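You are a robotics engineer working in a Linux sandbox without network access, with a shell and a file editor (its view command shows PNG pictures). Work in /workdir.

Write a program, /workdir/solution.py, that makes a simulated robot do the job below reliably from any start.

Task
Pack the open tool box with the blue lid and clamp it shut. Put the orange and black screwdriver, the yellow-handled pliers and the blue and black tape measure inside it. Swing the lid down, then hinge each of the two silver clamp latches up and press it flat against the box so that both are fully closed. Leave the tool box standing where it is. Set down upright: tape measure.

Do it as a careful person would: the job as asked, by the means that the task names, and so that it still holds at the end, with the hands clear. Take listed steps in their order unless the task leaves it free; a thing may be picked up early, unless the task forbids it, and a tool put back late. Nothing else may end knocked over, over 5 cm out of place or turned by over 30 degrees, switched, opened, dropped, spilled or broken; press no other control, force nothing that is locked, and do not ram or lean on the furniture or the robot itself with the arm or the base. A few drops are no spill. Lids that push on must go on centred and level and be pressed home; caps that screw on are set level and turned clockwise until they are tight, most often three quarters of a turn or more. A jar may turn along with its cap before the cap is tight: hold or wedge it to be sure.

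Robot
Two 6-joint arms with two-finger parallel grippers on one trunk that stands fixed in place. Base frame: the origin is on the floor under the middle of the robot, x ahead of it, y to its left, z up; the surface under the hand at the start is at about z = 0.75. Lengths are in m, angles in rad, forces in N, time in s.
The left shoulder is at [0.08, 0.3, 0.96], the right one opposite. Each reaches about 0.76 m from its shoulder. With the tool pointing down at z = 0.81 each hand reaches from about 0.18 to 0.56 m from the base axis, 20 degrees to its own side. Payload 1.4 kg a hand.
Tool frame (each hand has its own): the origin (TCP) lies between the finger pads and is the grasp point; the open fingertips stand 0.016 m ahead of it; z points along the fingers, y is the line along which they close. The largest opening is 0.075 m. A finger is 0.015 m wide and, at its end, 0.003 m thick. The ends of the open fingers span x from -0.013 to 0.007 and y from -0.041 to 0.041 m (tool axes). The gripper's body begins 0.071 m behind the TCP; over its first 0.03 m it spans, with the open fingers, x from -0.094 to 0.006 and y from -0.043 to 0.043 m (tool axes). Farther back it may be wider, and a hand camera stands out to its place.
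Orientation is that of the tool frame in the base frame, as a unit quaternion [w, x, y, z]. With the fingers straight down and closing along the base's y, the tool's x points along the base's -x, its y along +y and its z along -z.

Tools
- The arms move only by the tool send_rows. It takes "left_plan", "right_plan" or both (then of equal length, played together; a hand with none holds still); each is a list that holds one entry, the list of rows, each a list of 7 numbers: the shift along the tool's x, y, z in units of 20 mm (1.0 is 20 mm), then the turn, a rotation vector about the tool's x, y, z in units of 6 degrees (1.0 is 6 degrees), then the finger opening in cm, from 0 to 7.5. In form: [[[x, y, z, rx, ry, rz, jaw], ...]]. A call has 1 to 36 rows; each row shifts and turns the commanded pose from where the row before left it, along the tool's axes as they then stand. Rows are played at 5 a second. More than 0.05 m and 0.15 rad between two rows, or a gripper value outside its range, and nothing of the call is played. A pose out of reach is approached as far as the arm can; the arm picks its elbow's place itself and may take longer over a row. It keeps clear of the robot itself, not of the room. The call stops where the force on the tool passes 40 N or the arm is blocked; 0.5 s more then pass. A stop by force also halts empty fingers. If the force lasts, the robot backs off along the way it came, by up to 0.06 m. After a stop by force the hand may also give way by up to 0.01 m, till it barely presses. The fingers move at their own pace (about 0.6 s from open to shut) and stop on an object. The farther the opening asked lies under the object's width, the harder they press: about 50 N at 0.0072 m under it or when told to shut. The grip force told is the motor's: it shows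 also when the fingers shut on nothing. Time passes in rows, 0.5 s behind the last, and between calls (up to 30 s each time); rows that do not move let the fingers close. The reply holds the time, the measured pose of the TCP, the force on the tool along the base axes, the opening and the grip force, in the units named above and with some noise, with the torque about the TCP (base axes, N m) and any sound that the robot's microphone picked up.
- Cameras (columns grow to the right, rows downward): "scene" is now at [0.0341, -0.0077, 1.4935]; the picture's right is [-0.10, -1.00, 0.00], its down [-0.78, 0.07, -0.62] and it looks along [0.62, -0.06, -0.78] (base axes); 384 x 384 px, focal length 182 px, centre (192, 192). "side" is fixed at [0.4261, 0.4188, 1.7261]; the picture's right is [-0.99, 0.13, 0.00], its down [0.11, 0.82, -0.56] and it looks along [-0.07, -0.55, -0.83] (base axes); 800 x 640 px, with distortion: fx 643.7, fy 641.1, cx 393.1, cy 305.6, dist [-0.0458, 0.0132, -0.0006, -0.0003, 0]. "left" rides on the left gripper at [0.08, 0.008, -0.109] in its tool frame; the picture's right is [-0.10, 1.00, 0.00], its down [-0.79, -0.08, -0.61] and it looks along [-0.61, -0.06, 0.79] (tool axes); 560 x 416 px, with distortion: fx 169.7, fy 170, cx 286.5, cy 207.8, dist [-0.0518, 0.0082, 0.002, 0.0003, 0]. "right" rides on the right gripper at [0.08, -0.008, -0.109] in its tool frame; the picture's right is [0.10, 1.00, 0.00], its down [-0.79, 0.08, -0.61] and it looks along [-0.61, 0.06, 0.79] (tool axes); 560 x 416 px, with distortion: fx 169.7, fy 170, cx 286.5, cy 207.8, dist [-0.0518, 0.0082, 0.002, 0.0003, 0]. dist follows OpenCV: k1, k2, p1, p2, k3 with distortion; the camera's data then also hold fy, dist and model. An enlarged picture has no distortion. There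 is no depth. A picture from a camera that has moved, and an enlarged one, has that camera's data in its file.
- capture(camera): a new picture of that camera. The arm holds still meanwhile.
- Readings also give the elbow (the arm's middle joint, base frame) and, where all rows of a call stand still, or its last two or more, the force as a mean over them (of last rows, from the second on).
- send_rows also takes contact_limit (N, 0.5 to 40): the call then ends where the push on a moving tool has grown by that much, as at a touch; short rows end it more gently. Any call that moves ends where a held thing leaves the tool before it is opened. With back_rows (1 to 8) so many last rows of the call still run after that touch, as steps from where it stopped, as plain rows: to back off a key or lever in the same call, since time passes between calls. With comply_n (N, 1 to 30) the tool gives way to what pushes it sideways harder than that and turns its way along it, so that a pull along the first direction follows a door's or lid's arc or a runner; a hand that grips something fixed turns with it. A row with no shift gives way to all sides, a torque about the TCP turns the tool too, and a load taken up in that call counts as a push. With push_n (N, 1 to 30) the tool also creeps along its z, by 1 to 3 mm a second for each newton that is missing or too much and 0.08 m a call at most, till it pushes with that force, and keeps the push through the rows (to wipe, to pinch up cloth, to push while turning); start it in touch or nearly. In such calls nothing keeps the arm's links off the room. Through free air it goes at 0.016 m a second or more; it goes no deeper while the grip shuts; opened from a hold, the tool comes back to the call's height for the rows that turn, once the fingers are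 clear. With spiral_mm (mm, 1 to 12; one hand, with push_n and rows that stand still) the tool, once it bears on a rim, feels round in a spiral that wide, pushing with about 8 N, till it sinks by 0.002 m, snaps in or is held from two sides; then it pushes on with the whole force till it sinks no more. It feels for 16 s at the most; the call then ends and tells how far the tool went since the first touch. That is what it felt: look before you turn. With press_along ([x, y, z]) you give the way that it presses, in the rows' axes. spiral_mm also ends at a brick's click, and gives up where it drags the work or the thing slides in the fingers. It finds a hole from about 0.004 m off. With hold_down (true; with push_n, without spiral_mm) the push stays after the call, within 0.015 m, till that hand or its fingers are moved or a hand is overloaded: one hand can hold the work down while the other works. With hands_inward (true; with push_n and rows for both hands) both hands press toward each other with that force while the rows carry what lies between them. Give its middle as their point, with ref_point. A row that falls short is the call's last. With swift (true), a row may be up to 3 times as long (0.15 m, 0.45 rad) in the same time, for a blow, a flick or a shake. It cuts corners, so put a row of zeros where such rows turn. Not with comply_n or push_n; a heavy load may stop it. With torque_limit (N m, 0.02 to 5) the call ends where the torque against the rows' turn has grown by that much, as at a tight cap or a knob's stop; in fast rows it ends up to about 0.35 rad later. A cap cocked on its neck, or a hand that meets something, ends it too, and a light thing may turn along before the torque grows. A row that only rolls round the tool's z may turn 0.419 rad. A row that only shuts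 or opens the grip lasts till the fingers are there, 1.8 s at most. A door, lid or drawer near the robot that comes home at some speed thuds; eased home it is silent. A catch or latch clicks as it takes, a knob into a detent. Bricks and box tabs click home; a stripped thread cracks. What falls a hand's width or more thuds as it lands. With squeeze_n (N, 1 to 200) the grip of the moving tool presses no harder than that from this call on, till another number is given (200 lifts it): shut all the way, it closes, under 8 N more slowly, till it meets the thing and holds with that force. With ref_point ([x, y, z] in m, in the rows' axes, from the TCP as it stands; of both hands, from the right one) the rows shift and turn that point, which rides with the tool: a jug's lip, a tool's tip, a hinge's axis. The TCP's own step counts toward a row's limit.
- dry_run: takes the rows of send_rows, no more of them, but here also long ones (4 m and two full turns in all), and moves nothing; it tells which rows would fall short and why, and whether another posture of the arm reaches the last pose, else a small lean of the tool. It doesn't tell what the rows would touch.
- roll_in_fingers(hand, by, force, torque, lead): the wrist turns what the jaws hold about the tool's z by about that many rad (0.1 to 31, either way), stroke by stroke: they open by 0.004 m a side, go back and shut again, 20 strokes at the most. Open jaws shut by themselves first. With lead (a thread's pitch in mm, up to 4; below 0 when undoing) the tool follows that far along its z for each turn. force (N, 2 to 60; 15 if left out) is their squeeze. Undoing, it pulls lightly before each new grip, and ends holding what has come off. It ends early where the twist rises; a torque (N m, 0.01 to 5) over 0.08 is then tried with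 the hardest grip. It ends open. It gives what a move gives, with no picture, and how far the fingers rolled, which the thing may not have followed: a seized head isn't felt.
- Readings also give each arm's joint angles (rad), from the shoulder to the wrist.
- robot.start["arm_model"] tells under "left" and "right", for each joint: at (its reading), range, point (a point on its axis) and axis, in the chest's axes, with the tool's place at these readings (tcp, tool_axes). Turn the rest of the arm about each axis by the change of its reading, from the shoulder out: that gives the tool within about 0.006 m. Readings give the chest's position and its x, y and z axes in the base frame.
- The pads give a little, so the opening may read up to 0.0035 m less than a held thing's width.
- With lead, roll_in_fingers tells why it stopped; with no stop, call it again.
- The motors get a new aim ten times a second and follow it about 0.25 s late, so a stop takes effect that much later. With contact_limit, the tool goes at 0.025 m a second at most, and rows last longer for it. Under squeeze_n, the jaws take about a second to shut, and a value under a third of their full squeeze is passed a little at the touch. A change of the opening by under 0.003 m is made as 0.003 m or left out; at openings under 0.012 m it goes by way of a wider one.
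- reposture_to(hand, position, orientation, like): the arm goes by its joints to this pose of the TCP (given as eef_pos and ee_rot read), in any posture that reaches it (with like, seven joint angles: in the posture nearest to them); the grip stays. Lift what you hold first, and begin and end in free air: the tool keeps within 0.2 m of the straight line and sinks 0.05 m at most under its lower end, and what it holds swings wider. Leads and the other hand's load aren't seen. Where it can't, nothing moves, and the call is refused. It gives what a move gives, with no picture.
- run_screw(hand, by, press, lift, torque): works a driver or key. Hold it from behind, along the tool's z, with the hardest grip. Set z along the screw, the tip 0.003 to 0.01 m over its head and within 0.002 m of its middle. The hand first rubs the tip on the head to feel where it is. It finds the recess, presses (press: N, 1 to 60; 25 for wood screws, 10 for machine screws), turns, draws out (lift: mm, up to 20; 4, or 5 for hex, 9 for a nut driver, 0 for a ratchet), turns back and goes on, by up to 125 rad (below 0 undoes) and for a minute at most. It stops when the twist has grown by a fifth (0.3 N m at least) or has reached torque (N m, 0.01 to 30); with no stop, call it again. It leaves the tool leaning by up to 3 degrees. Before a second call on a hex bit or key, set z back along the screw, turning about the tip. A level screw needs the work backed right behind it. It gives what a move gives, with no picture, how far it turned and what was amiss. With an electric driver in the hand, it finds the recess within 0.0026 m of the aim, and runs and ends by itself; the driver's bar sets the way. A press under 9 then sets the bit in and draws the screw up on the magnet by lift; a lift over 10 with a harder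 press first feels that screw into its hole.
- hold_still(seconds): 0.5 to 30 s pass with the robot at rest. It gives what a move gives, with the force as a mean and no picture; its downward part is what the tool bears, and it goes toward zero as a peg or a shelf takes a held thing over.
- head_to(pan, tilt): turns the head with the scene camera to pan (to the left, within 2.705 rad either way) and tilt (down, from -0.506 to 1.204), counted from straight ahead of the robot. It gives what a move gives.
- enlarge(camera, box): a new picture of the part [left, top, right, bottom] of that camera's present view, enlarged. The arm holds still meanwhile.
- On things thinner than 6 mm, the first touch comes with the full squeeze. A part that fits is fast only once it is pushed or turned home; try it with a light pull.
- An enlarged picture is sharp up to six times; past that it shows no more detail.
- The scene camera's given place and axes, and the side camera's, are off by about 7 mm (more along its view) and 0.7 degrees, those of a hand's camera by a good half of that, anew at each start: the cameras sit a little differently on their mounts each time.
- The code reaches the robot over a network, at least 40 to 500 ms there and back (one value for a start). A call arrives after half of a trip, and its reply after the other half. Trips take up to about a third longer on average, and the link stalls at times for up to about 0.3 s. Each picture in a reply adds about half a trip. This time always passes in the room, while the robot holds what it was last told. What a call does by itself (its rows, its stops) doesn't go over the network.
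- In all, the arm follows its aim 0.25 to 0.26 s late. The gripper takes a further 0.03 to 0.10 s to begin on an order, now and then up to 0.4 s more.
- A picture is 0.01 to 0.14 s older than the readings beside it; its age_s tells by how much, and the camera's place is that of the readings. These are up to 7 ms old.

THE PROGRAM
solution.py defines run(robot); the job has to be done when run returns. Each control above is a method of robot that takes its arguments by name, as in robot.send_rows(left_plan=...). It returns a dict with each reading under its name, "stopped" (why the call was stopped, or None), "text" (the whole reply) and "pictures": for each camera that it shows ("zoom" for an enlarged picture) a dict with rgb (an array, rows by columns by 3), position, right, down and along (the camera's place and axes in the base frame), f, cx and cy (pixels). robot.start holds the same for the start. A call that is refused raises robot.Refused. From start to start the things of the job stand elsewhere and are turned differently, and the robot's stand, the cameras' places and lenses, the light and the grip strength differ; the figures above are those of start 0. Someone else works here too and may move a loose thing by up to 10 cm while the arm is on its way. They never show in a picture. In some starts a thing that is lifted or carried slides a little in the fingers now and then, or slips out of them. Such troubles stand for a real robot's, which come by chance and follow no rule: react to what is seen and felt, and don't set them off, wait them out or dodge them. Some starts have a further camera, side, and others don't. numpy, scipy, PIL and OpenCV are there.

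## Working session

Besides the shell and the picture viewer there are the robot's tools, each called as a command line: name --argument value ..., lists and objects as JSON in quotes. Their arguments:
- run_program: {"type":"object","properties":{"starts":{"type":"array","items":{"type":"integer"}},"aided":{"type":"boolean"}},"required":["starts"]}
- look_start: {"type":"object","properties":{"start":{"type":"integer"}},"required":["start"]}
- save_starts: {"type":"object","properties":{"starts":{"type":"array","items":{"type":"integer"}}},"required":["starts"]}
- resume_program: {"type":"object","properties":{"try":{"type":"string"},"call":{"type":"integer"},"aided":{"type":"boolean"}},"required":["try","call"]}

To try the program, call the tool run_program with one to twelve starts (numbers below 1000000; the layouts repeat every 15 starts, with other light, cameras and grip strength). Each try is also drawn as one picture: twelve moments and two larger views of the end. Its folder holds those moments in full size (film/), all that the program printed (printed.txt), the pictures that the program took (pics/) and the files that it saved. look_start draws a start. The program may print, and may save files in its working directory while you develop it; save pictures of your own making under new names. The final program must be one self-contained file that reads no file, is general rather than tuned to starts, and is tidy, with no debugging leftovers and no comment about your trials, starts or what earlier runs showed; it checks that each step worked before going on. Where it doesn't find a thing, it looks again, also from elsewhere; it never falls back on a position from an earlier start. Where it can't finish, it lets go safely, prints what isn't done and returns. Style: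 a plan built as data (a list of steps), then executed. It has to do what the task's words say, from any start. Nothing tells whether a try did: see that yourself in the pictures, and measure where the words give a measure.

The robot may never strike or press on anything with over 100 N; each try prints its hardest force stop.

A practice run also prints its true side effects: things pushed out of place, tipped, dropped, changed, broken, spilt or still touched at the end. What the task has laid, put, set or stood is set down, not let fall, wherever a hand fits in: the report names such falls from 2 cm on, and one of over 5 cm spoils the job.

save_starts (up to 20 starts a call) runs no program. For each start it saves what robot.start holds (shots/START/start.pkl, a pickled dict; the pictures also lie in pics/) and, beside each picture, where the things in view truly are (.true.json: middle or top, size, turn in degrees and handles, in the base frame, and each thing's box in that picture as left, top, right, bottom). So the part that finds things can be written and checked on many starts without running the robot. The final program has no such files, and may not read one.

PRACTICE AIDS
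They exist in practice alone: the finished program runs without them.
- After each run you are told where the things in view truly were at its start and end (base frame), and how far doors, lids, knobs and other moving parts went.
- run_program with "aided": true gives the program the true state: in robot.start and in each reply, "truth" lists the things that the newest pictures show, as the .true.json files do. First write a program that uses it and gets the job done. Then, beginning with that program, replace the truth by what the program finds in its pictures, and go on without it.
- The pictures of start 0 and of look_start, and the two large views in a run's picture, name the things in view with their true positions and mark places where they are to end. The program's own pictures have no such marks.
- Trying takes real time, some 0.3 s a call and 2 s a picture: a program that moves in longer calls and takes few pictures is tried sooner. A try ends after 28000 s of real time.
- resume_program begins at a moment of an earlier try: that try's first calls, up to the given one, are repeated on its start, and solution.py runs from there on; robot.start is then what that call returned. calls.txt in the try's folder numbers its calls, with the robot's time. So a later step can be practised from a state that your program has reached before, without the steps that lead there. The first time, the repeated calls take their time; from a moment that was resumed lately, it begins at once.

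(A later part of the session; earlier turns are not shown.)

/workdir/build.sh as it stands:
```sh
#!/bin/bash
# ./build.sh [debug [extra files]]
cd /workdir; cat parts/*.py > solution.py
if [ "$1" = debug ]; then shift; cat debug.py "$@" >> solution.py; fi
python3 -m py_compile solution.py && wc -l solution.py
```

```bash
cd /workdir && cat parts/50_arm.py; cat debug.py
```

```text
# ---------------------------------------------------------------------------------------------
# The arms
# ---------------------------------------------------------------------------------------------

class Trouble(Exception):
    """Something did not go as planned. The step is taken up again from what is seen."""


class Slip(Trouble):
    """What the fingers held has left them."""


class Calibration:
    """What an arm's readings don't tell: how its base is shifted, its joints are offset and its camera sits."""

    SPREAD = np.array([0.018, 0.018, 0.007] + [0.02, 0.025, 0.025, 0.05, 0.035, 0.07] + [0.004] * 3 + [0.005] * 3)

    def __init__(self, kinematics, mount):
        self.kinematics, self.nominal_mount, self.views = kinematics, mount, []
        self.adopt(np.zeros(15))

    def adopt(self, amounts):
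        self.amounts = amounts
        self.base, self.offsets, by, spin = np.split(amounts * self.SPREAD, [3, 9, 12])
        self.mount = nudged(self.nominal_mount, by, spin)

    def true(self, reading):
        return moved(self.kinematics.bent(reading, self.offsets), self.base)

    def read(self, tool):
        return self.kinematics.bent(moved(tool, -self.base), -self.offsets)

    def add(self, fit, reading=None, frame=np.eye(4)):
        """Learns from the fit of a model of known frame; without a reading, the model is part of the hand."""
        self.views.append((fit, reading, frame))
        self.adopt(least_squares(self.misses, self.amounts, loss='soft_l1', ftol=1e-4).x)

    def misses(self, amounts):
        self.adopt(amounts)
        misses = [amounts]
        for fit, reading, frame in self.views:
            camera = self.mount if reading is None else self.true(reading) @ self.mount
            miss = fit.misses(fit.picture.camera @ inverse(camera) @ frame)
            trust = fit.clarity * (np.abs(fit.misses(fit.pose)) < 2)
            misses.append(miss * np.sqrt(trust * 25 / fit.count))
        return np.concatenate(misses)


class Arm:
    """One arm with its camera. Poses given to it are true ones: it allows for the error of its readings."""

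    def __init__(self, robot, side):
        start = robot.start
        self.robot, self.side = robot, side
        self.kinematics = Kinematics(start['arm_model'][side], np.array(start['chest position']))
        self.take(start)
        self.aim, self.jaw = self.reading, WIDE
        self.error, self.lag = np.zeros((2, 3)), np.zeros((2, 3))
        self.mount = inverse(self.reading) @ Picture(start['pictures'][side]).camera
        self.calibration, self.calibrated = Calibration(self.kinematics, self.mount), False
        self.load = None
        outward = np.sign(self.kinematics.base[1])
        self.rest = pose(self.kinematics.base + [0.29, 0.09 * outward, 0.04]) @ turn(Y, -15 * DEG) @ DOWN
        centres, radii = self.kinematics.balls(self.rest, WIDE)
        twin = centres * [1, -1, 1]
        self.twin = bounding(np.eye(4), np.vstack([twin - radii[:, None], twin + radii[:, None]]))

    def take(self, reply):
        w, x, y, z = reply[self.side + '_ee_rot']
        self.reading = pose(reply[self.side + '_eef_pos'], Rotation.from_quat([x, y, z, w]).as_matrix())
        self.opening, self.text = float(reply[self.side + '_opening']), reply.get('text', '')
        self.force = np.array(reply[self.side + '_ft_force'])

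    @property
    def pose(self):
        return nudged(self.calibration.true(self.reading), *self.error)

    @property
    def body(self):
        """The other arm at rest and the robot's platform: where it is, and where the arm's own guard takes it to be."""
        beside = shift(0.25, self.kinematics.base[1] / 2, 0.8) @ DOWN
        drift = difference(beside, self.calibration.true(beside))[0]
        return [self.twin] + [Obstacle(pose(by), *PLATFORM) for by in (self.calibration.base - 0.01 * X, drift)]

    def as_read(self, tool):
        return self.calibration.read(nudged(tool, *-self.error))

    def margin(self, tool):
        return self.kinematics.margin(moved(tool, -self.calibration.base), -self.calibration.offsets)

    def room(self, tool, obstacles, opening, load=None, ground=TABLE):
        """The least distance from the arm and a load to the robot, the obstacles and the ground.

        The fingertips may touch the ground.
        """
        centres, radii = self.kinematics.balls(tool, opening)
        tips = radii < 0.009
        if load:
            more_centres, more_radii = load.carried(tool).balls()
            centres, radii = np.concatenate([centres, more_centres], axis=-2), np.append(radii, more_radii)
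            tips = np.append(tips, more_radii < 0)
        above = np.where(tips, 1, centres[..., 2] - radii - ground + 0.01).min(axis=-1)
        doubt = 0 if self.calibrated else 0.02
        return np.minimum(above, clearance(centres, radii, obstacles + self.body)) - doubt

    def rating(self, tool, obstacles, opening, ample=0.015):
        """1 or more where a pose has ample reach and room, below 0 where it cannot be taken."""
        rating = self.margin(tool) / 0.25
        near = rating > -0.5
        rating[near] = np.minimum(rating[near], self.room(tool[near], obstacles, opening) / ample)
        return rating

    def play(self, aims, **options):
        """Sends one row for each commanded pose."""
        heard = ''
        for first in range(0, len(aims), 36):
            chunk = np.array([self.aim, *aims[first:first + 36]])
            by, spin = (np.einsum('ni,nij->nj', step, chunk[:-1, :3, :3])
                        for step in difference(chunk[:-1], chunk[1:]))
            rows = np.column_stack([by / 0.02, spin / (6 * DEG), np.full(len(by), min(100 * self.jaw, 7.5))])
            reply = self.robot.send_rows(**{self.side + '_plan': [rows.tolist()]}, **options)
            self.take(reply)
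            heard += self.text
            if reply['stopped'] or 'out of reach' in self.text:
                self.aim, self.lag = self.reading, np.zeros((2, 3))
                if 'left the tool' in self.text:
                    raise Slip(f'the {self.side} hand lost what it held')
                raise Trouble(f'the {self.side} arm stopped: {reply["stopped"] or "out of reach"}')
            self.aim = chunk[-1]
        self.text = heard

    def move(self, *goals, step=0.03):
        """Goes through the goals in straight lines, by at most a step in each row."""
        aims = [self.aim]
        for goal in goals:
            aims.extend(between(aims[-1], nudged(self.as_read(goal), *self.lag), step, min(0.13, 8 * step)))
        self.play(aims[1:])

    def settle(self, goal, tolerance=0.0015, rounds=4, weights=(1, 1, 1)):
        """Aims beyond the goal until the soft joints have really brought the hand there."""
        for _ in range(rounds):
            by, spin = difference(self.pose, goal)
            by = by * weights
            if np.linalg.norm(by) < tolerance and np.linalg.norm(spin) < 10 * tolerance:
                break
            self.lag = np.clip(self.lag + 0.9 * np.array([by, spin]), [[-0.03], [-0.15]], [[0.03], [0.15]])
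            self.move(goal, step=0.02)

    def lower(self, goal, above=0.02):
        """Goes straight down toward a pose, and on, until the hand or its load rests on something."""
        self.settle(moved(goal, above * Z), weights=(1, 1, 0))
        heights, forces = [self.pose[2, 3]], [self.force[2]]
        for height in np.arange(above - 0.006, -0.035, -0.006):
            aim = moved(goal, height * Z)
            self.move(aim)
            heights.append(self.pose[2, 3])
            forces.append(self.force[2])
            stalls = len(heights) > 4 and heights[-3] - heights[-1] < 0.004
            presses = len(heights) > 2 and heights[-2] - heights[-1] < 0.004 and forces[-1] > min(forces[1:]) + 7
            if stalls or presses:
                self.move(moved(aim, 0.005 * Z))
                return
            if heights[-1] > goal[2, 3] + 0.003:
                self.lag[:, :2] += 0.6 * np.array(difference(self.pose, aim))[:, :2]
        raise Trouble(f'the {self.side} hand met nothing to rest on')

    def grip(self, opening, force=200, rows=3):
        """Works the fingers. A thing that shifts as they close is not lost yet: their opening tells."""
        self.jaw = opening
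        with suppress(Slip):
            self.play([self.aim] * rows, squeeze_n=force)

    def holds(self, grip):
        return self.jaw == 0 and abs(self.opening - grip.width) < 0.006

    def let_go(self, opening):
        """Opens the fingers, if there is anything between them, and rises."""
        self.load = None
        if self.opening > 0.005:
            self.grip(opening, rows=4)
        self.rise()

    def rise(self):
        self.move(moved(self.pose, 0.045 * Z), step=0.01)

    def put_down(self):
        """Sets what is still in the fingers down on whatever lies below."""
        self.grip(0, rows=4)
        if self.opening > 0.005:
            centres, radii = self.load.carried(self.pose).balls()
            height = (centres[:, 2] - radii).min() - TABLE
            self.lower(moved(self.pose, -height * Z), above=height)
        self.let_go(min(self.opening + 0.018, WIDE))

    def look(self):
        """A picture from the hand, with its camera where it is believed to be."""
        picture = Picture(self.robot.capture(camera=self.side)['pictures'][self.side])
        self.reading = picture.camera @ inverse(self.mount)
        picture.camera = self.pose @ self.calibration.mount
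        return picture

    def screens(self):
        return hand_screens(self.pose, self.opening)

    def learn(self, solids, frame, screens):
        """Improves the calibration by how the fingers and a thing of known place show. Tells whether that does."""
        picture = self.look()
        about, spins = pose(picture.eye), 4 * DEG * np.vstack([np.zeros(3), np.eye(3), -np.eye(3)])
        guesses = nudged(about, np.zeros(3), spins) @ inverse(about) @ frame
        far = best_fit(picture, solids, guesses, [0.02] * 3 + [0.1] * 3, self.screens() + screens, self.pose, 0.03)
        near = Fit(picture, fingers(self.opening), self.pose, [0.005] * 3 + [0] * 3, reach=0.01)
        if near.support > 0.7 and near.count > 20:
            self.calibration.add(near)
        shows = far.support > 0.55 and far.count > 50
        if shows:
            self.calibration.add(far, self.reading, frame)
        return shows

    def sight(self, solids, frame, screens):
        """Takes out what error is left in this posture, by how a thing of known place shows. Gives the picture."""
        self.error[:] = 0
        picture = self.look()
        fit = Fit(picture, solids, frame, [0.003] * 3 + [0.006] * 3, self.screens() + screens, self.pose, 0.015)
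        if fit.support > 0.5:
            correction = frame @ inverse(fit.pose)
            self.error[:] = difference(self.pose, correction @ self.pose)
            picture.camera = correction @ picture.camera
        elif fit.support < 0.15 and fit.count >= 40 and not self.load:
            raise Trouble(f'the {self.side} hand has lost its bearings')
        return picture


# ======================= development only =======================
import pickle as _pk, sys as _sys, time as _time
np.set_printoptions(precision=4, suppress=True, linewidth=200)
_D = dict(n=0, truth={}, clock=0)
def _mm(a, b):
    s, r = difference(a, b); return 'mm %s deg %s' % ((s * 1e3).round(1), (r / DEG).round(1))
def _truth(name, key='centre'):
    return _D['truth'].get((name, key))
def _tbox():
    t = _truth('tool box', 'top')
    lid = _truth('tool box lid')
    if lid is None: return None
    ax = np.array(lid['axis']); yaw = np.arctan2(-ax[1], -ax[0])
    return pose([*lid['pivot'][:2], TABLE]) @ turn(Z, yaw) @ shift(y=-.102)
def _state():
    o = []
    B = _tbox()
    if B is None: return ''
    o.append('box %s %.0f' % (B[:2, 3].round(3), heading(B) / DEG))
    for n in ('tool box lid', 'left tool box latch', 'right tool box latch'):
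        if _truth(n): o.append('%.1f' % _truth(n)['now'])
    for n in ('cross screwdriver', 'pliers', 'tape measure'):
        t = _truth(n)
        if t: o.append('%s %s y%.0f t%.0f' % (n[:4], (carry(inverse(B), t['centre'])[0] * 1e3).round().astype(int), wrap(t['yaw'] * DEG - heading(B)) / DEG, t['tilt']))
    return ' | '.join(o)
class _Proxy:
    def __init__(s, r): s.r, s.start, s.Refused = r, r.start, r.Refused; s.note(r.start)
    def note(s, rep):
        _D['clock'] = rep.get('clock', _D['clock'])
        tr = rep.get('truth') or []
        for t in (tr['things'] if isinstance(tr, dict) else tr):
            _D['truth'][t['name'], 'top' if 'top' in t else 'centre'] = t
    def __getattr__(s, name):
        def call(**k):
            rep = getattr(s.r, name)(**k); s.note(rep); _D['calls'] = _D.get('calls', 0) + 1
            if name == 'capture' or name == 'enlarge' and k['box'][2] - k['box'][0] > 70: _D['pic'] = next(iter(rep['pictures'].values()))
            if name == 'capture' and k['camera'] == 'scene': _D['whole'] = Picture(_D['pic'])
            if name == 'send_rows':
                odd = [l for l in rep['text'].splitlines() if not l.startswith(('left_', 'right_', 'clock', 'chest', 'head'))]
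                odd = [l for l in odd if l.strip() and 'rows played' not in l and 'stops so far' not in l]
                if odd and any(w in ' '.join(odd) for w in ('heard', 'reach', 'stop', 'short', 'clear', 'itself')): _log('TEXT', ' / '.join(l for l in odd if 'joints allow' not in l)[:200])
            return rep
        return call
def _wrap(cls, name, after=None, before=None):
    old = getattr(cls, name) if isinstance(cls, type) else cls[name]
    def new(*a, **k):
        if before: before(*a, **k)
        r = old(*a, **k)
        if after: after(r, *a, **k)
        return r
    if isinstance(cls, type): setattr(cls, name, new)
    else: cls[name] = new
def _keep(tag, **k):
    _D['n'] += 1; name = '%03d_%s.pkl' % (_D['n'], tag)
    _pk.dump(dict(pic=_D['pic'], truth=dict(_D['truth']), **k), open(name, 'wb')); return name
_LOG = open('log.txt', 'w')
def _log(*a): print('[%d %.0fs]' % (_D.get('calls', 0), _D['clock']), *a, file=_LOG, flush=True)
_print = print
def print(*a, **k):
    _print(*a, **k)
    if 'file' not in k: _print('>>', *a, file=_LOG, flush=True)
def _S(job): return dict(box=job.scene.box, lid=job.scene.lid, latches=dict(job.scene.latches), places={t.name: b.pose for t, b in job.scene.bodies.items()}, shapes={t.name: t.shapes.index(b.shape) for t, b in job.scene.bodies.items()})
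def _A(arm): return dict(side=arm.side, tool=arm.pose, reading=arm.reading, opening=arm.opening, mount=arm.calibration.mount, amounts=arm.calibration.amounts, load=arm.load and (_D['thing'].name, _D['thing'].shapes.index(arm.load.shape), arm.load.pose))
def _fit_done(r, *a, **k): _D['fit'] = r
_wrap(globals(), 'best_fit', _fit_done)
_wrap(globals(), 'best_of', lambda r, *a, **k: _D.update(best=r))
_wrap(Fit, '__init__', lambda r, fit, *a, **k: _D.update(last=fit))
def _inhand(arm):
    if not arm.load: return ''
    th, T = _D['thing'], _D['T']; t = _truth({'screwdriver': 'cross screwdriver'}.get(th.name, th.name))
    if not t: return ''
    exp = _tbox() @ inverse(_D['job'].scene.box) @ arm.pose @ arm.load.pose; mid = {'screwdriver': (.056, 0, .0155), 'pliers': (0, 0, .008), 'tape measure': (0, 0, .033)}[th.name]
    return 'INHAND off %s tilt %.0f vs %.0f yaw %.0f vs %.0f' % (((carry(inverse(exp), t['centre'])[0] - mid) * 1e3).round(), t['tilt'], np.arccos(exp[2, 2].clip(-1, 1)) / DEG, t['yaw'], heading(exp) / DEG)
def _sight(pic, arm, solids, frame, screens=()):
    f = _D['last']
    _log(_keep('sight', camera=pic.camera, **_A(arm), **_S(_D['job'])), arm.side, 'sup %.2f n %d' % (f.support, f.count), 'err', (arm.error[0] * 1e3).round(1), (arm.error[1] / DEG).round(1), _inhand(arm))
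def _presight(arm, *a, **k): _D['was'] = arm.pose
_wrap(Arm, 'sight', _sight)
def _learnt(r, arm, *a):
    f, n, c = _D['fit'], _D['last'], arm.calibration
    _log(_keep('learn', camera=arm.pose @ c.mount, **_A(arm), **_S(_D['job'])), arm.side, r, 'sup %.2f n %d fing %.2f n %d' % (f.support, f.count, n.support, n.count), 'chg', _mm(_D['was'], arm.pose), 'base', (c.base * 1e3).round(), 'off', (c.offsets / DEG).round(1), 'mnt', ((c.mount - arm.mount)[:3, 3] * 1e3).round(1))
_wrap(Arm, 'learn', _learnt, _presight)
def _rel(p): l = inverse(_D['job'].scene.box) @ p; return '%s y%.0f' % ((l[:3, 3] * 1e3).round().astype(int), heading(l) / DEG)
def _found(r, scene, thing, picture, screens):
    f = _D['best']; _log('  find', thing.name, r, f and 'sup %.2f n %d' % (f.support, f.count), r and (thing.shapes.index(scene.bodies[thing].shape), _rel(scene.bodies[thing].pose)))
_wrap(Scene, 'find', _found)
def _followed(r, scene, thing, picture, screens):
    f = _D['best']; _log('  follow', r, 'sup %.2f n %d' % (f.support, f.count), thing.shapes.index(scene.bodies[thing].shape), _rel(f.pose))
_wrap(Scene, 'follow', _followed)
_wrap(Scene, 'look', lambda r, scene, screens: _log(_keep('scene', camera=scene.picture.camera, hands=[_A(a) for a in _D['job'].arms], **_S(_D['job'])), 'box', scene.box[:2, 3].round(3), '%.1f lid %.0f latches %.1f %.1f' % (heading(scene.box) / DEG, scene.lid / DEG, scene.latches[-1] / DEG, scene.latches[1] / DEG), '\n      TRUE', _state()))
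def _settled(r, arm, goal, *a, **k): _log('  settle', _mm(goal, arm.pose), 'lag', (arm.lag[0] * 1e3).round())
#_wrap(Arm, 'settle', _settled)
def _lowered(r, arm, goal, **k): _log('  lowered', _mm(goal, arm.pose), 'aim-read', ((arm.aim - arm.reading)[:3, 3] * 1e3).round(), 'F', arm.force, 'fz', _D['fz'][-11:])
_wrap(Arm, 'lower', _lowered, lambda *a, **k: _D.update(fz=[]))
_wrap(Arm, 'take', lambda r, arm, rep: _D.setdefault('fz', []).append(round(arm.force[2])))
_wrap(Arm, 'grip', lambda r, arm, opening, force=200, rows=3: _log('  grip', opening, force, '-> %.4f' % arm.opening))
def _planned(T, arms, thing, scene, *a): body = scene.bodies[thing]; _D.update(T=T, thing=thing); _log('PLAN', thing.name, 'grip', body.shape.grips.index(T.grip), T.arm.side, 'rating %.2f' % T.rating, 'z', T.grasp[:3, 2].round(2), 'y', T.grasp[:3, 1].round(2), 'rest', _rel(T.release @ T.load.pose))
_wrap(globals(), 'plan_packing', _planned)
def _swept(r, arms, poses, choices, bounds, obstacles, opening):
    l = inverse(_D['job'].scene.box) @ r[1]; _log('SWEEP', r[0].side, 'rating %.2f' % r[0].rating(r[1], obstacles, opening).min(), 'z', l[0][:3, 2].round(2), l[-1][:3, 2].round(2), 'x', l[-1][:3, 0].round(2))
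_wrap(globals(), 'plan_sweep', _swept)
def _plan(plan, job):
    for st in plan:
        def act(st=st, f=st.action): _log('=====', st.title); f()
        st.action = act
_wrap(globals(), 'build_plan', _plan)
def _played(r, arm, aims, **k):
    if _D.get('lid') and _tbox() is not None:
        l = inverse(_D['job'].scene.box) @ arm.pose; g = inverse(_D['job'].scene.box) @ arm.calibration.true(arm.aim)
        _log('   at', (l[:3, 3] * 1e3).round(), 'aim-read', (difference(arm.reading, arm.aim)[0] @ _tbox()[:3, :3] * 1e3).round(), (difference(arm.reading, arm.aim)[1] @ _tbox()[:3, :3] / DEG).round(), 'F', (arm.force @ _tbox()[:3, :3]).round(), _state()[:38])
_wrap(Arm, 'play', _played)
_wrap(Job, 'shut_lid', lambda *a: _D.update(lid=0), lambda *a: _D.update(lid=1))
def _init(r, job, robot): _D['job'] = job
_wrap(Job, '__init__', _init)
_run = run
def run(robot):
    _run(_Proxy(robot)); _log('END', _state())
```

```bash
cd /workdir && cat parts/60_planning.py parts/40_reach.py
```

```text
# ---------------------------------------------------------------------------------------------
# Planning
# ---------------------------------------------------------------------------------------------

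HOVER, TILT = 0.04, 45 * DEG


def search(cost, bounds, count, climbers):
    """The cheapest point within the bounds that ever fewer climbers, with ever shorter steps, find."""
    low, high = np.array(bounds, float).T
    points = RANDOM.uniform(low, high, (count, len(low)))
    costs = cost(points)
    for stride, keep in zip(np.geomspace(0.15, 0.008, 14), np.geomspace(climbers, 2, 14).astype(int)):
        points = points[np.argsort(costs)[:keep], None]
        steps = RANDOM.normal(size=(keep, max(12, 3 * climbers // keep), len(low)))
        steps[:, 0] = 0
        tries = np.clip(points + stride * (high - low) * steps, low, high)
        costs = cost(tries.reshape(-1, len(low))).reshape(keep, -1)
        points, costs = tries[np.arange(keep), costs.argmin(axis=1)], costs.min(axis=1)
    return points[costs.argmin()]


def shortfall(*ratings):
    """A cost that grows as ratings fall below ample."""
    return sum(np.maximum(1.4 - rating, 0) ** 2 for rating in ratings)


def span(first, second):
    """How far apart two poses are, with a turn of 1 rad counting as 0.17 m."""
    by, spin = difference(first, second)
    return np.sqrt(dot(by, by) + 0.17 ** 2 * dot(spin, spin))


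def evenly(path, spacing):
    """The same path with poses that are all about a given span apart."""
    marks = np.append(0, span(path[:-1], path[1:]).cumsum())
    places = np.interp(np.linspace(0, marks[-1], 4 + int(marks[-1] / spacing)), marks, np.arange(len(path)))
    last = np.minimum(places.astype(int), len(path) - 2)
    return nudged(path[last], *((places - last)[:, None] * step for step in difference(path[last], path[last + 1])))


def eased(path, strain):
    """A path as an elastic band: its poses move, by turns, to where they are less strained."""
    for stride in np.geomspace(0.012, 0.002, 30):
        for first in (1, 2):
            free = np.arange(first, len(path) - 1, 2)
            steps = stride * RANDOM.normal(size=(12, len(free), 6))
            steps[0] = 0
            tries = nudged(path[free], steps[..., :3], 6 * steps[..., 3:])
            tension = sum((span(tries, path[free + side]) / 0.036) ** 4 for side in (-1, 1))
            path[free] = tries[(strain(tries) + tension).argmin(axis=0), np.arange(len(free))]
    return path


def route(arm, start, goal, scene, opening, load=None, but=None):
    """Poses that lead from start to goal: up and out, across above the table's clutter, down and in.

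    A load keeps away from the table's edge, so that it could not fall to the floor.
    """
    obstacles, share = scene.obstacles(but), np.linspace(0, 1, 16)[1:, None]

    def paths(points):
        first, last = (nudged(end, part[:, :3], part[:, 3:] @ np.eye(3)[:2])[:, None]
                       for end, part in ((start, points[:, :5]), (goal, points[:, 5:10])))
        by, spin = difference(first, last)
        long_way, turned = points[:, None, 13:14] > 0.8, share ** np.exp(points[:, None, 14:])
        spin = spin * np.where(long_way, 1 - 2 * np.pi / np.linalg.norm(spin + 1e-9, axis=2, keepdims=True), 1)
        across = nudged(first, share * by + np.sin(np.pi * share) * points[:, None, 10:13], turned * spin)
        legs = [nudged(a, *(share[2::3] * d for d in difference(a, b))) for a, b in ((start, first), (last, goal))]
        return np.concatenate([np.broadcast_to(start, first.shape), legs[0], across, legs[1]], axis=1)

    def strain(poses):
        away = np.min([np.linalg.norm((poses - end)[..., :2, 3], axis=-1) for end in (start, goal)], axis=0)
        ground = TABLE + np.clip(away - 0.03, 0, 0.07)
        room = np.minimum(arm.room(poses, obstacles, opening, load, ground[..., None]), poses[..., 2, 3] - ground)
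        costs = shortfall(arm.margin(poses) / 0.15, room / 0.025) + 4 * shortfall(room / 0.01)
        if load:
            middle = load.carried(poses).balls()[0].mean(axis=-2)
            bounce = 0.07 + 0.25 * (middle[..., 2] - TABLE)
            costs += caution * np.maximum(bounce - scene.table_around(middle), 0) ** 2
        return costs

    def cost(points):
        poses = paths(points)
        poses, spans = poses[:, 1:], span(poses[:, :-1], poses[:, 1:])
        return (strain(poses) * (1 + spans / 0.03) / 2 + 12 * spans).sum(axis=1)

    via = [(-0.06, 0.06), (-0.06, 0.06), (0, 0.2), (-0.35, 0.35), (-0.35, 0.35)]
    bounds = via + via + [(-0.12, 0.12), (-0.12, 0.12), (0, 0.12), (0, 1), (-1.2, 1.2)]
    for climbers, caution in ((24 if load else 12, 600), (24, 300), (48, 100)):
        path = paths(search(cost, bounds, 25 * climbers, climbers)[None])[0]
        path = eased(evenly(path, 0.025), strain)
        poses = evenly(path, 0.008)
        spares = (arm.margin(poses) - 0.03, 0.02), (arm.room(poses, obstacles, opening, load), 0.005)
        if all(spare.min() > min(spare[[0, -1]].min() - leeway, 0) for spare, leeway in spares):
            return path[1:]
    raise Trouble(f'there is no clear way for the {arm.side} arm')


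def plan_views(arm, box, solids, obstacles, count):
    """A round of roomy poses from which the hand's camera sees the box, in postures as unlike as can be."""
    spots, pitch, roll, spin = np.split(RANDOM.uniform(
        [-0.36, -0.3, 0.1, -0.9, -0.7, -2.5], [0.2, 0.15, 0.33, 0.3, 0.7, 2.5], (20000, 6)), [3, 4, 5], axis=1)
    tools = pose(carry(box, spots)) @ turn(Y, pitch[:, 0]) @ turn(X, roll[:, 0]) @ turn(Z, spin[:, 0]) @ DOWN
    corners = np.vstack([solid.corners for solid in solids[:2]])
    right, down, along = np.moveaxis(carry(inverse(tools @ arm.mount) @ box, corners), -1, 0)
    in_view = (np.abs(right) < 1.5 * along) & (down < 0.5 * along) & (down > -1.15 * along)
    tools = tools[(in_view.mean(axis=1) > 0.8) & (arm.margin(tools) > 0.3) & (tools[:, 0, 3] > 0.28)]
    tools = np.array([arm.pose, *tools[arm.room(tools, obstacles, WIDE) > 0.04]])
    joints = arm.kinematics.joints(tools) * [2, 2, 2, 1, 1, 0.5]
    apart = np.linalg.norm(joints - joints[:, None], axis=2)
    chosen = [0, 1 + apart[0, 1:].argmin()]
    while len(chosen) <= count:
        chosen.append(1 + apart[chosen[1:], 1:].min(axis=0).argmax())
    for k in range(1, count):
        chosen[k:] = sorted(chosen[k:], key=apart[chosen[k - 1]].__getitem__)
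    return tools[chosen[1:]]


def grasps(shape, grip, points):
    """The tool's pose from a grip's spot as it closes, and as it holds, from (flip, tilt, lean, twist, along)."""
    flip, tilt, lean, twist, along = points[:, :5].T
    height, hand = grip.spot[2, 3], turn(Y, tilt) @ turn(Z, flip) @ shift(z=0.016) @ DOWN
    if shape.upright:
        # Flat sides line up with the pads, so the closing fingers rock the thing onto its outer edge.
        edge = shift(y=-np.sign(lean) * grip.width / 2, z=-height)
        return shift(along) @ edge @ turn(X, lean) @ inverse(edge) @ hand, shift(along) @ hand
    # The lower fingertip goes down to the table, and the closing fingers take the twist out.
    depth = height - 0.005 * np.abs(np.sin(tilt)) - grip.opening / 2 * np.abs(np.sin(lean))
    hand = turn(X, lean) @ shift(z=-depth / np.cos(lean)) @ hand
    return shift(along) @ turn(Z, twist) @ hand, shift(along) @ hand


@dataclass
class Transfer:
    """A way to move a thing."""
    arm: Arm
    grip: Grip
    load: Body           # the thing in the tool's frame, once it is held
    grasp: np.ndarray    # the tool's pose, from the grip's spot, as the fingers close
    release: np.ndarray  # the tool's pose as they open
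    rating: float
    cost: float


def plan_transfer(thing, body, grip, arm, stance, obstacles, area, bounds, merit):
    """The best grasp of a body, together with a resting pose within bounds in the area's frame.

    stance: bounds of the hand's flip and tilt. For a body without a pose, any grasp will do.
    merit(resting) gives a further rating and a cost.
    """
    limits = [*stance, *((-most, most) for most in grip.leeway), *bounds, (-4, 4), (-grip.rock, grip.rock)]
    dislikes = np.array([0, 0.25, 0.1, 0.25, 0.1, 0, 0, 0, 0.05])
    dislikes /= np.array([1, TILT, *grip.leeway, 1, 1, 1, grip.rock]) ** 2 + 1e-12
    outcome = thing.shapes[grip.outcome]
    lifts = shift(z=HOVER * np.arange(3))[:, None]

    def judge(points):
        grasp, held = grasps(body.shape, grip, points)
        x, y, yaw, rock = points[:, 5:].T
        resting = Body(outcome, area @ shift(x, y) @ turn(Z, yaw))
        rocked = grip.seat @ turn(X, rock)
        centres, radii = Body(outcome, rocked @ inverse(grip.seat)).balls()
        sink = (outcome.balls[:, 2] - radii).min() - (centres[..., 2] - radii).min(axis=1)
        release = shift(z=sink) @ resting.pose @ rocked @ held
        rest_rating, rest_cost = merit(resting)
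        ratings = [(arm.rating(lifts @ release, obstacles, grip.loose) + [[0], [0], [0.3]]).min(axis=0),
                   clearance(*resting.carried(lifts).balls(), obstacles).min(axis=0) / 0.015,
                   arm.margin(moved(release, 0.12 * Z)) / 0.25 + 0.7, rest_rating]
        if body.pose is not None:
            ample = 0.006 if body.shape.upright else 0.015
            tools = lifts[:2] @ body.pose @ grip.spot @ grasp
            ratings.append(arm.rating(tools, obstacles, grip.opening, ample).min(axis=0))
        cost = shortfall(*ratings) + points ** 2 @ dislikes + (sink / 0.03) ** 2 + rest_cost + grip.drawback
        return inverse(grip.seat @ held), grasp, release, np.min(ratings, axis=0), cost

    best = search(lambda points: judge(points)[-1], limits, count=6000, climbers=120)
    in_hand, *others = (value[0] for value in judge(best[None]))
    return Transfer(arm, grip, Body(outcome, in_hand), *others)


def first_workable(transfers, thing, scene):
    """The first of the transfers that is within reach and has clear ways to the thing and on with it."""
    for transfer in transfers:
        arm, grip = transfer.arm, transfer.grip
        above = moved(scene.bodies[thing].pose @ grip.spot @ transfer.grasp, HOVER * Z)
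        if transfer.rating > 0:
            with suppress(Trouble):
                route(arm, arm.rest, above, scene, grip.opening)
                route(arm, above, moved(transfer.release, HOVER * Z), scene, grip.width, transfer.load, thing)
                return transfer
    return None


def plan_packing(arms, thing, scene, later, setbacks, untouched):
    """A transfer into the box or, where no grasp serves both ends, to the table for a better grasp.

    later: the things whose berths are to stay free. setbacks: the arms and grips that have gone wrong with it.
    An untouched thing may also be set down again close to where it lies.
    """
    body, obstacles, box = scene.bodies[thing], scene.obstacles(thing), scene.box
    reserved = [Obstacle(box, *other.berth, (-RIM, RIM)) for other in later]

    def options(start, grips, area, stretches, merit, tilts=((-TILT, TILT),)):
        transfers = [plan_transfer(thing, start, grip, arm, [(flip, flip), tilt], obstacles, area, bounds, merit)
                     for grip, arm, flip, tilt, bounds in product(grips, arms, (0, np.pi), tilts, stretches)]
        for transfer in transfers:
            transfer.cost += 0.5 * setbacks.count((transfer.arm, transfer.grip))
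        return sorted(transfers, key=lambda transfer: transfer.cost)

    def in_box(resting):
        centres, radii = resting.balls()
        off_berth = (centres.mean(axis=1) - carry(box, [*np.mean(thing.berth, axis=1), 0]))[:, :2]
        within = -(scene.beyond_walls(centres) + radii).max(axis=1)
        rating = np.minimum(1.2 + clearance(centres, radii, reserved) / 0.02, within / 0.015)
        return rating, 40 * dot(off_berth, off_berth)

    floor, inside = box @ shift(z=WALL), [[(-BOX_X, BOX_X), (-BOX_Y, BOX_Y)]]
    packing_grips = [grip for grip in body.shape.grips if grip.outcome == 0]
    direct = first_workable(options(body, packing_grips, floor, inside, in_box), thing, scene)
    if direct and direct.rating > 0.5 and direct.cost < 2:
        return direct
    sequels = options(Body(thing.shapes[0], None), thing.shapes[0].grips[:1], floor, inside, in_box,
                      TILT * np.array([(-1, -0.5), (-0.25, 0.25), (0.5, 1)]))[:8]

    def on_table(resting):
        spot = resting.pose @ resting.shape.grips[0].spot
        onward = [np.minimum(sequel.rating, sequel.arm.rating(spot @ sequel.grasp, obstacles, WIDE))
                  - (sequel.cost - sequels[0].cost) for sequel in sequels]
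        centres, radii = resting.balls()
        return np.minimum(np.max(onward, axis=0), 0.4 + (scene.table_around(centres) - radii).min(axis=1) / 0.03), 0

    in_front = [(-0.26, 0.12), (-0.32, -0.13)]
    close_by = carry(inverse(box), body.pose[:3, 3])[0, :2, None] + [-0.08, 0.08]
    stretches = [in_front, close_by] if untouched and not scene.inside(thing) else [in_front]
    staged = first_workable(options(body, body.shape.grips, box, stretches, on_table), thing, scene)
    if not (direct or staged):
        raise Trouble(f'there is no way to move the {thing.name}')
    return staged if staged and (not direct or staged.cost + 0.7 < direct.cost) else direct


def plan_sweep(arms, poses, choices, bounds, obstacles, opening):
    """The arm and the run of poses, from a family poses(points), that has most reach and room.

    A point begins with one of the choices; its other numbers lie within bounds, best in their middle.
    """
    def best(arm, choice):
        def cost(points):
            off_middle = (points[:, len(choice):] - np.mean(bounds, axis=1)) / np.ptp(bounds, axis=1)
            return shortfall(arm.rating(poses(points), obstacles, opening).min(axis=1)) + dot(off_middle, off_middle)

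        point = search(cost, [(value, value) for value in choice] + bounds, count=100, climbers=4)[None]
        return cost(point)[0], arm, poses(point)[0]

    _, arm, sweep = min((best(arm, choice) for arm in arms for choice in choices), key=lambda option: option[0])
    if arm.rating(sweep, obstacles, opening).min() < 0:
        raise Trouble('neither arm can get there')
    return arm, sweep


def by_fingertip(tip, flip):
    """The pose of a wide open hand whose lower fingertip has a given pose, with y toward the upper one."""
    return tip @ shift(0, WIDE / 2, -0.016) @ turn(Z, flip)


def lid_sweep(box, lid, points):
    """Open fingers astride an end of the lid, from its angle down, from (end, flip, slant, dip, radius).

    The lid comes to rest on the lower finger, whose tip ends just above the box's rim.
    """
    end, flip, slant, dip, radius = points.T[..., None]
    gap = (WIDE - LID_THICK) / 2
    angles = np.linspace(lid, (gap + 0.004) / radius[:, 0], 13, axis=1)
    tips = (lid_frame(angles) @ shift(end * (BOX_X - 0.02), -radius, -gap) @ turn(Z, np.pi / 2 + end * (np.pi / 2 - slant))
            @ turn(Y, dip * np.cos(angles)) @ facing(np.zeros(3), X, Y))
    return box @ by_fingertip(tips, flip)


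def lifting_sweep(box, side, latch, points):
    """A pinch on the edges of a latch that swings it up, from (flip, first pitch, last pitch, yaw)."""
    flip, first, last, yaw = points.T[..., None]
    share = np.linspace(0, 1, 7)
    spots = carry(latch_frame(side, latch + share * (LATCH_RAISED - latch)), [0, -0.0095, 0.045])[:, 0]
    return (box @ pose(spots) @ turn(Z, yaw) @ turn(-X, first + share * (last - first))
            @ facing(-0.007 * Y, Y, -Z) @ turn(Z, flip))


def clamping_sweep(box, side, points):
    """The lower fingertip slides in under a raised latch's lip while the upper one goes over the lid."""
    flip, pitch = points.T[..., None]
    ys, zs, flatter = np.array([(-0.175, 0.114, 5), (-0.148, 0.114, 5), (-0.134, 0.12, 5), (-0.119, 0.128, 0)]).T
    tips = shift(side * LATCH_X, ys, zs) @ turn(-X, pitch - flatter * DEG) @ facing(np.zeros(3), Y, -X)
    return box @ by_fingertip(tips, flip)


# ---------------------------------------------------------------------------------------------
# Reach and clearance
# ---------------------------------------------------------------------------------------------

DOWN = facing(np.zeros(3), -Z, -X)


class Kinematics:
    """Closed-form inverse kinematics of one arm, with its sizes taken from the robot's own model."""

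    def __init__(self, model, chest):
        points, axes = np.array(model['point']) + chest, np.array(model['axis'])
        tool = facing(np.array(model['tcp']) + chest, *np.array(model['tool_axes'])[[2, 0]])
        wrist = points[6] + axes[6] * dot(points[5] - points[6], axes[6])
        joints = [0, 1, 3, 4, 5, 6]
        self.base = np.append(points[0, :2], points[1, 2])
        self.shoulder = np.linalg.norm(points[1] - self.base)
        self.upper, self.fore, self.link = np.linalg.norm(np.diff([*points[[1, 3, 4]], wrist], axis=0), axis=1)
        self.wrist = carry(inverse(tool), wrist)[0]
        self.signs = np.round([axes[0, 2], -1, -1, -1, axes[5, 0], -axes[6, 2]])
        self.zeros = np.array(model['at'])[joints] - self.signs * self.solve(tool)[0]
        self.low, self.high = np.array(model['range'])[joints].T
        self.points, self.axes, self.home = points[joints], axes[joints], np.array(model['at'])[joints]

    def solve(self, tool):
        """The joints' angles, the reach to spare, and the places of elbow, forearm's end and wrist motor."""
        wrist, z = carry(tool, self.wrist)[..., 0, :], tool[..., :3, 2]
        out = unit((wrist - self.base) * [1, 1, 0])
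        across = np.cross(Z, out)
        link = unit(z - dot(z, across)[..., None] * across)
        shoulder, end = self.base + self.shoulder * out, wrist - self.link * link
        far, high = dot(end - shoulder, out), (end - shoulder)[..., 2]
        span = np.hypot(far, high)
        bend = (self.upper ** 2 + span ** 2 - self.fore ** 2) / (2 * self.upper * span)
        upper = np.arctan2(high, far) + np.arccos(np.clip(bend, -1, 1))
        fore = np.arctan2(high - self.upper * np.sin(upper), far - self.upper * np.cos(upper))
        back = np.cross(across, link)
        angles = np.stack([np.arctan2(out[..., 1], out[..., 0]), upper, wrap(fore - upper),
                           wrap(np.arctan2(link[..., 2], dot(link, out)) - fore),
                           np.arcsin(np.clip(dot(z, across), -1, 1)),
                           np.arctan2(dot(np.cross(z, back), tool[..., :3, 0]), dot(back, tool[..., :3, 0]))], -1)
        elbow = shoulder + self.upper * (np.cos(upper)[..., None] * out + np.sin(upper)[..., None] * Z)
        return angles, self.upper + self.fore - span, np.stack([elbow, end, wrist - 0.07 * back], axis=-2)

    def joints(self, tool):
        return self.zeros + self.signs * self.solve(tool)[0]

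    def margin(self, tool, offsets):
        """The room to the nearest joint limit in rad, with 0.1 m of spare reach counting as about 1 rad."""
        angles, spare, _ = self.solve(tool)
        angles = self.zeros + self.signs * angles + offsets
        return np.minimum(np.minimum(angles - self.low, self.high - angles).min(axis=-1), 10 * spare - 0.06)

    def bent(self, tool, offsets):
        """Where the tool gets to from a pose when the joints turn on by the offsets."""
        turns = self.joints(tool) - self.home
        steps = [pose(self.points) @ pose(np.zeros(3), rotation(self.axes * angles[:, None])) @ pose(-self.points)
                 for angles in (turns + offsets, turns)]
        return np.linalg.multi_dot(steps[0]) @ inverse(np.linalg.multi_dot(steps[1])) @ tool

    def balls(self, tool, opening):
        """Centres and radii of balls that cover the hand and the forearm."""
        hand = hand_balls(opening)
        mix = np.array([[0.75, 0.25, 0], [0.5, 0.5, 0], [0.25, 0.75, 0], [0, 1, 0], [0, 0, 1]])
        centres = np.concatenate([carry(tool, hand[:, :3]), mix @ self.solve(tool)[2]], axis=-2)
        return centres, np.append(hand[:, 3], [0.045, 0.045, 0.045, 0.05, 0.045])


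def hand_balls(opening):
    """Rows of (x, y, z, radius) in the tool frame; the bulky parts include a margin."""
    finger = [(0.003 - 0.001 * k, opening / 2 + radius - 0.001, z, radius, 0.003 + slant)
              for k, (z, radius, slant) in enumerate([(0.013, 0.0025, 0), (0.005, 0.0035, 0.007),
                                                      (-0.005, 0.0055, 0.015), (-0.018, 0.008, 0.025),
                                                      (-0.035, 0.011, 0.042), (-0.058, 0.015, 0.072)])]
    fingers_ = [(x, side * y, z, radius) for side in (-1, 1) for front, y, z, radius, slant in finger
                for x in np.linspace(front, -slant, 2 + int(slant / 0.022))]
    body = [(x, y, -0.083, 0.027) for x in (-0.012, -0.044, -0.076) for y in (-0.028, 0, 0.028)]
    rest = [(-0.044, 0, -0.12, 0.04), (-0.044, 0, -0.166, 0.045), (0.015, 0, -0.125, 0.02),
            (0.05, 0, -0.125, 0.02), (0.088, 0, -0.117, 0.03)]
    return np.array(fingers_ + body + rest)


class Obstacle:
    """A cuboid to keep clear of."""

    def __init__(self, frame, xs, ys, zs):
        low, high = np.array([xs, ys, zs]).T
        self.inward, self.half = inverse(frame @ pose((low + high) / 2)), (high - low) / 2

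    def distance(self, points):
        beyond = np.abs(self.inward[:3, :3] @ points.reshape(-1, 3).T + self.inward[:3, 3:]) - self.half[:, None]
        distance = np.sqrt(np.sum(np.maximum(beyond, 0) ** 2, axis=0)) + np.minimum(beyond.max(axis=0), 0)
        return distance.reshape(points.shape[:-1])


PLATFORM = (-0.07, 0.17), (-0.42, 0.42), (0.815, 0.89)


def box_obstacles(box, lid, latches):
    return [Obstacle(box, *wall) for wall in WALLS] + [
        Obstacle(box @ lid_frame(lid), (-BOX_X, BOX_X), (-0.202, 0), (0, LID_THICK)),
        Obstacle(box @ lid_frame(lid), (-0.07, 0.07), (-0.112, -0.092), (0, 0.085))] + [
        Obstacle(box @ latch_frame(side, angle), (-0.025, 0.025), (-0.023, 0.004), (-0.005, 0.052))
        for side, angle in latches.items()]


def bounding(frame, points):
    return Obstacle(frame, *zip(points.min(axis=0), points.max(axis=0)))


def body_obstacles(body):
    groups = [[solid.corners for solid in body.shape.solids if (solid.colour is None) == steel] for steel in (False, True)]
    return [bounding(body.pose, np.vstack(group)) for group in groups if group]


def clearance(centres, radii, obstacles):
    least = np.ones(centres.shape[:-2])
    for obstacle in obstacles:
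        least = np.minimum(least, (obstacle.distance(centres) - radii).min(axis=-1))
    return least
```

```bash
cd /workdir && cp -r parts src/parts_v5 && ./build.sh debug
```

```text
1753 solution.py
```

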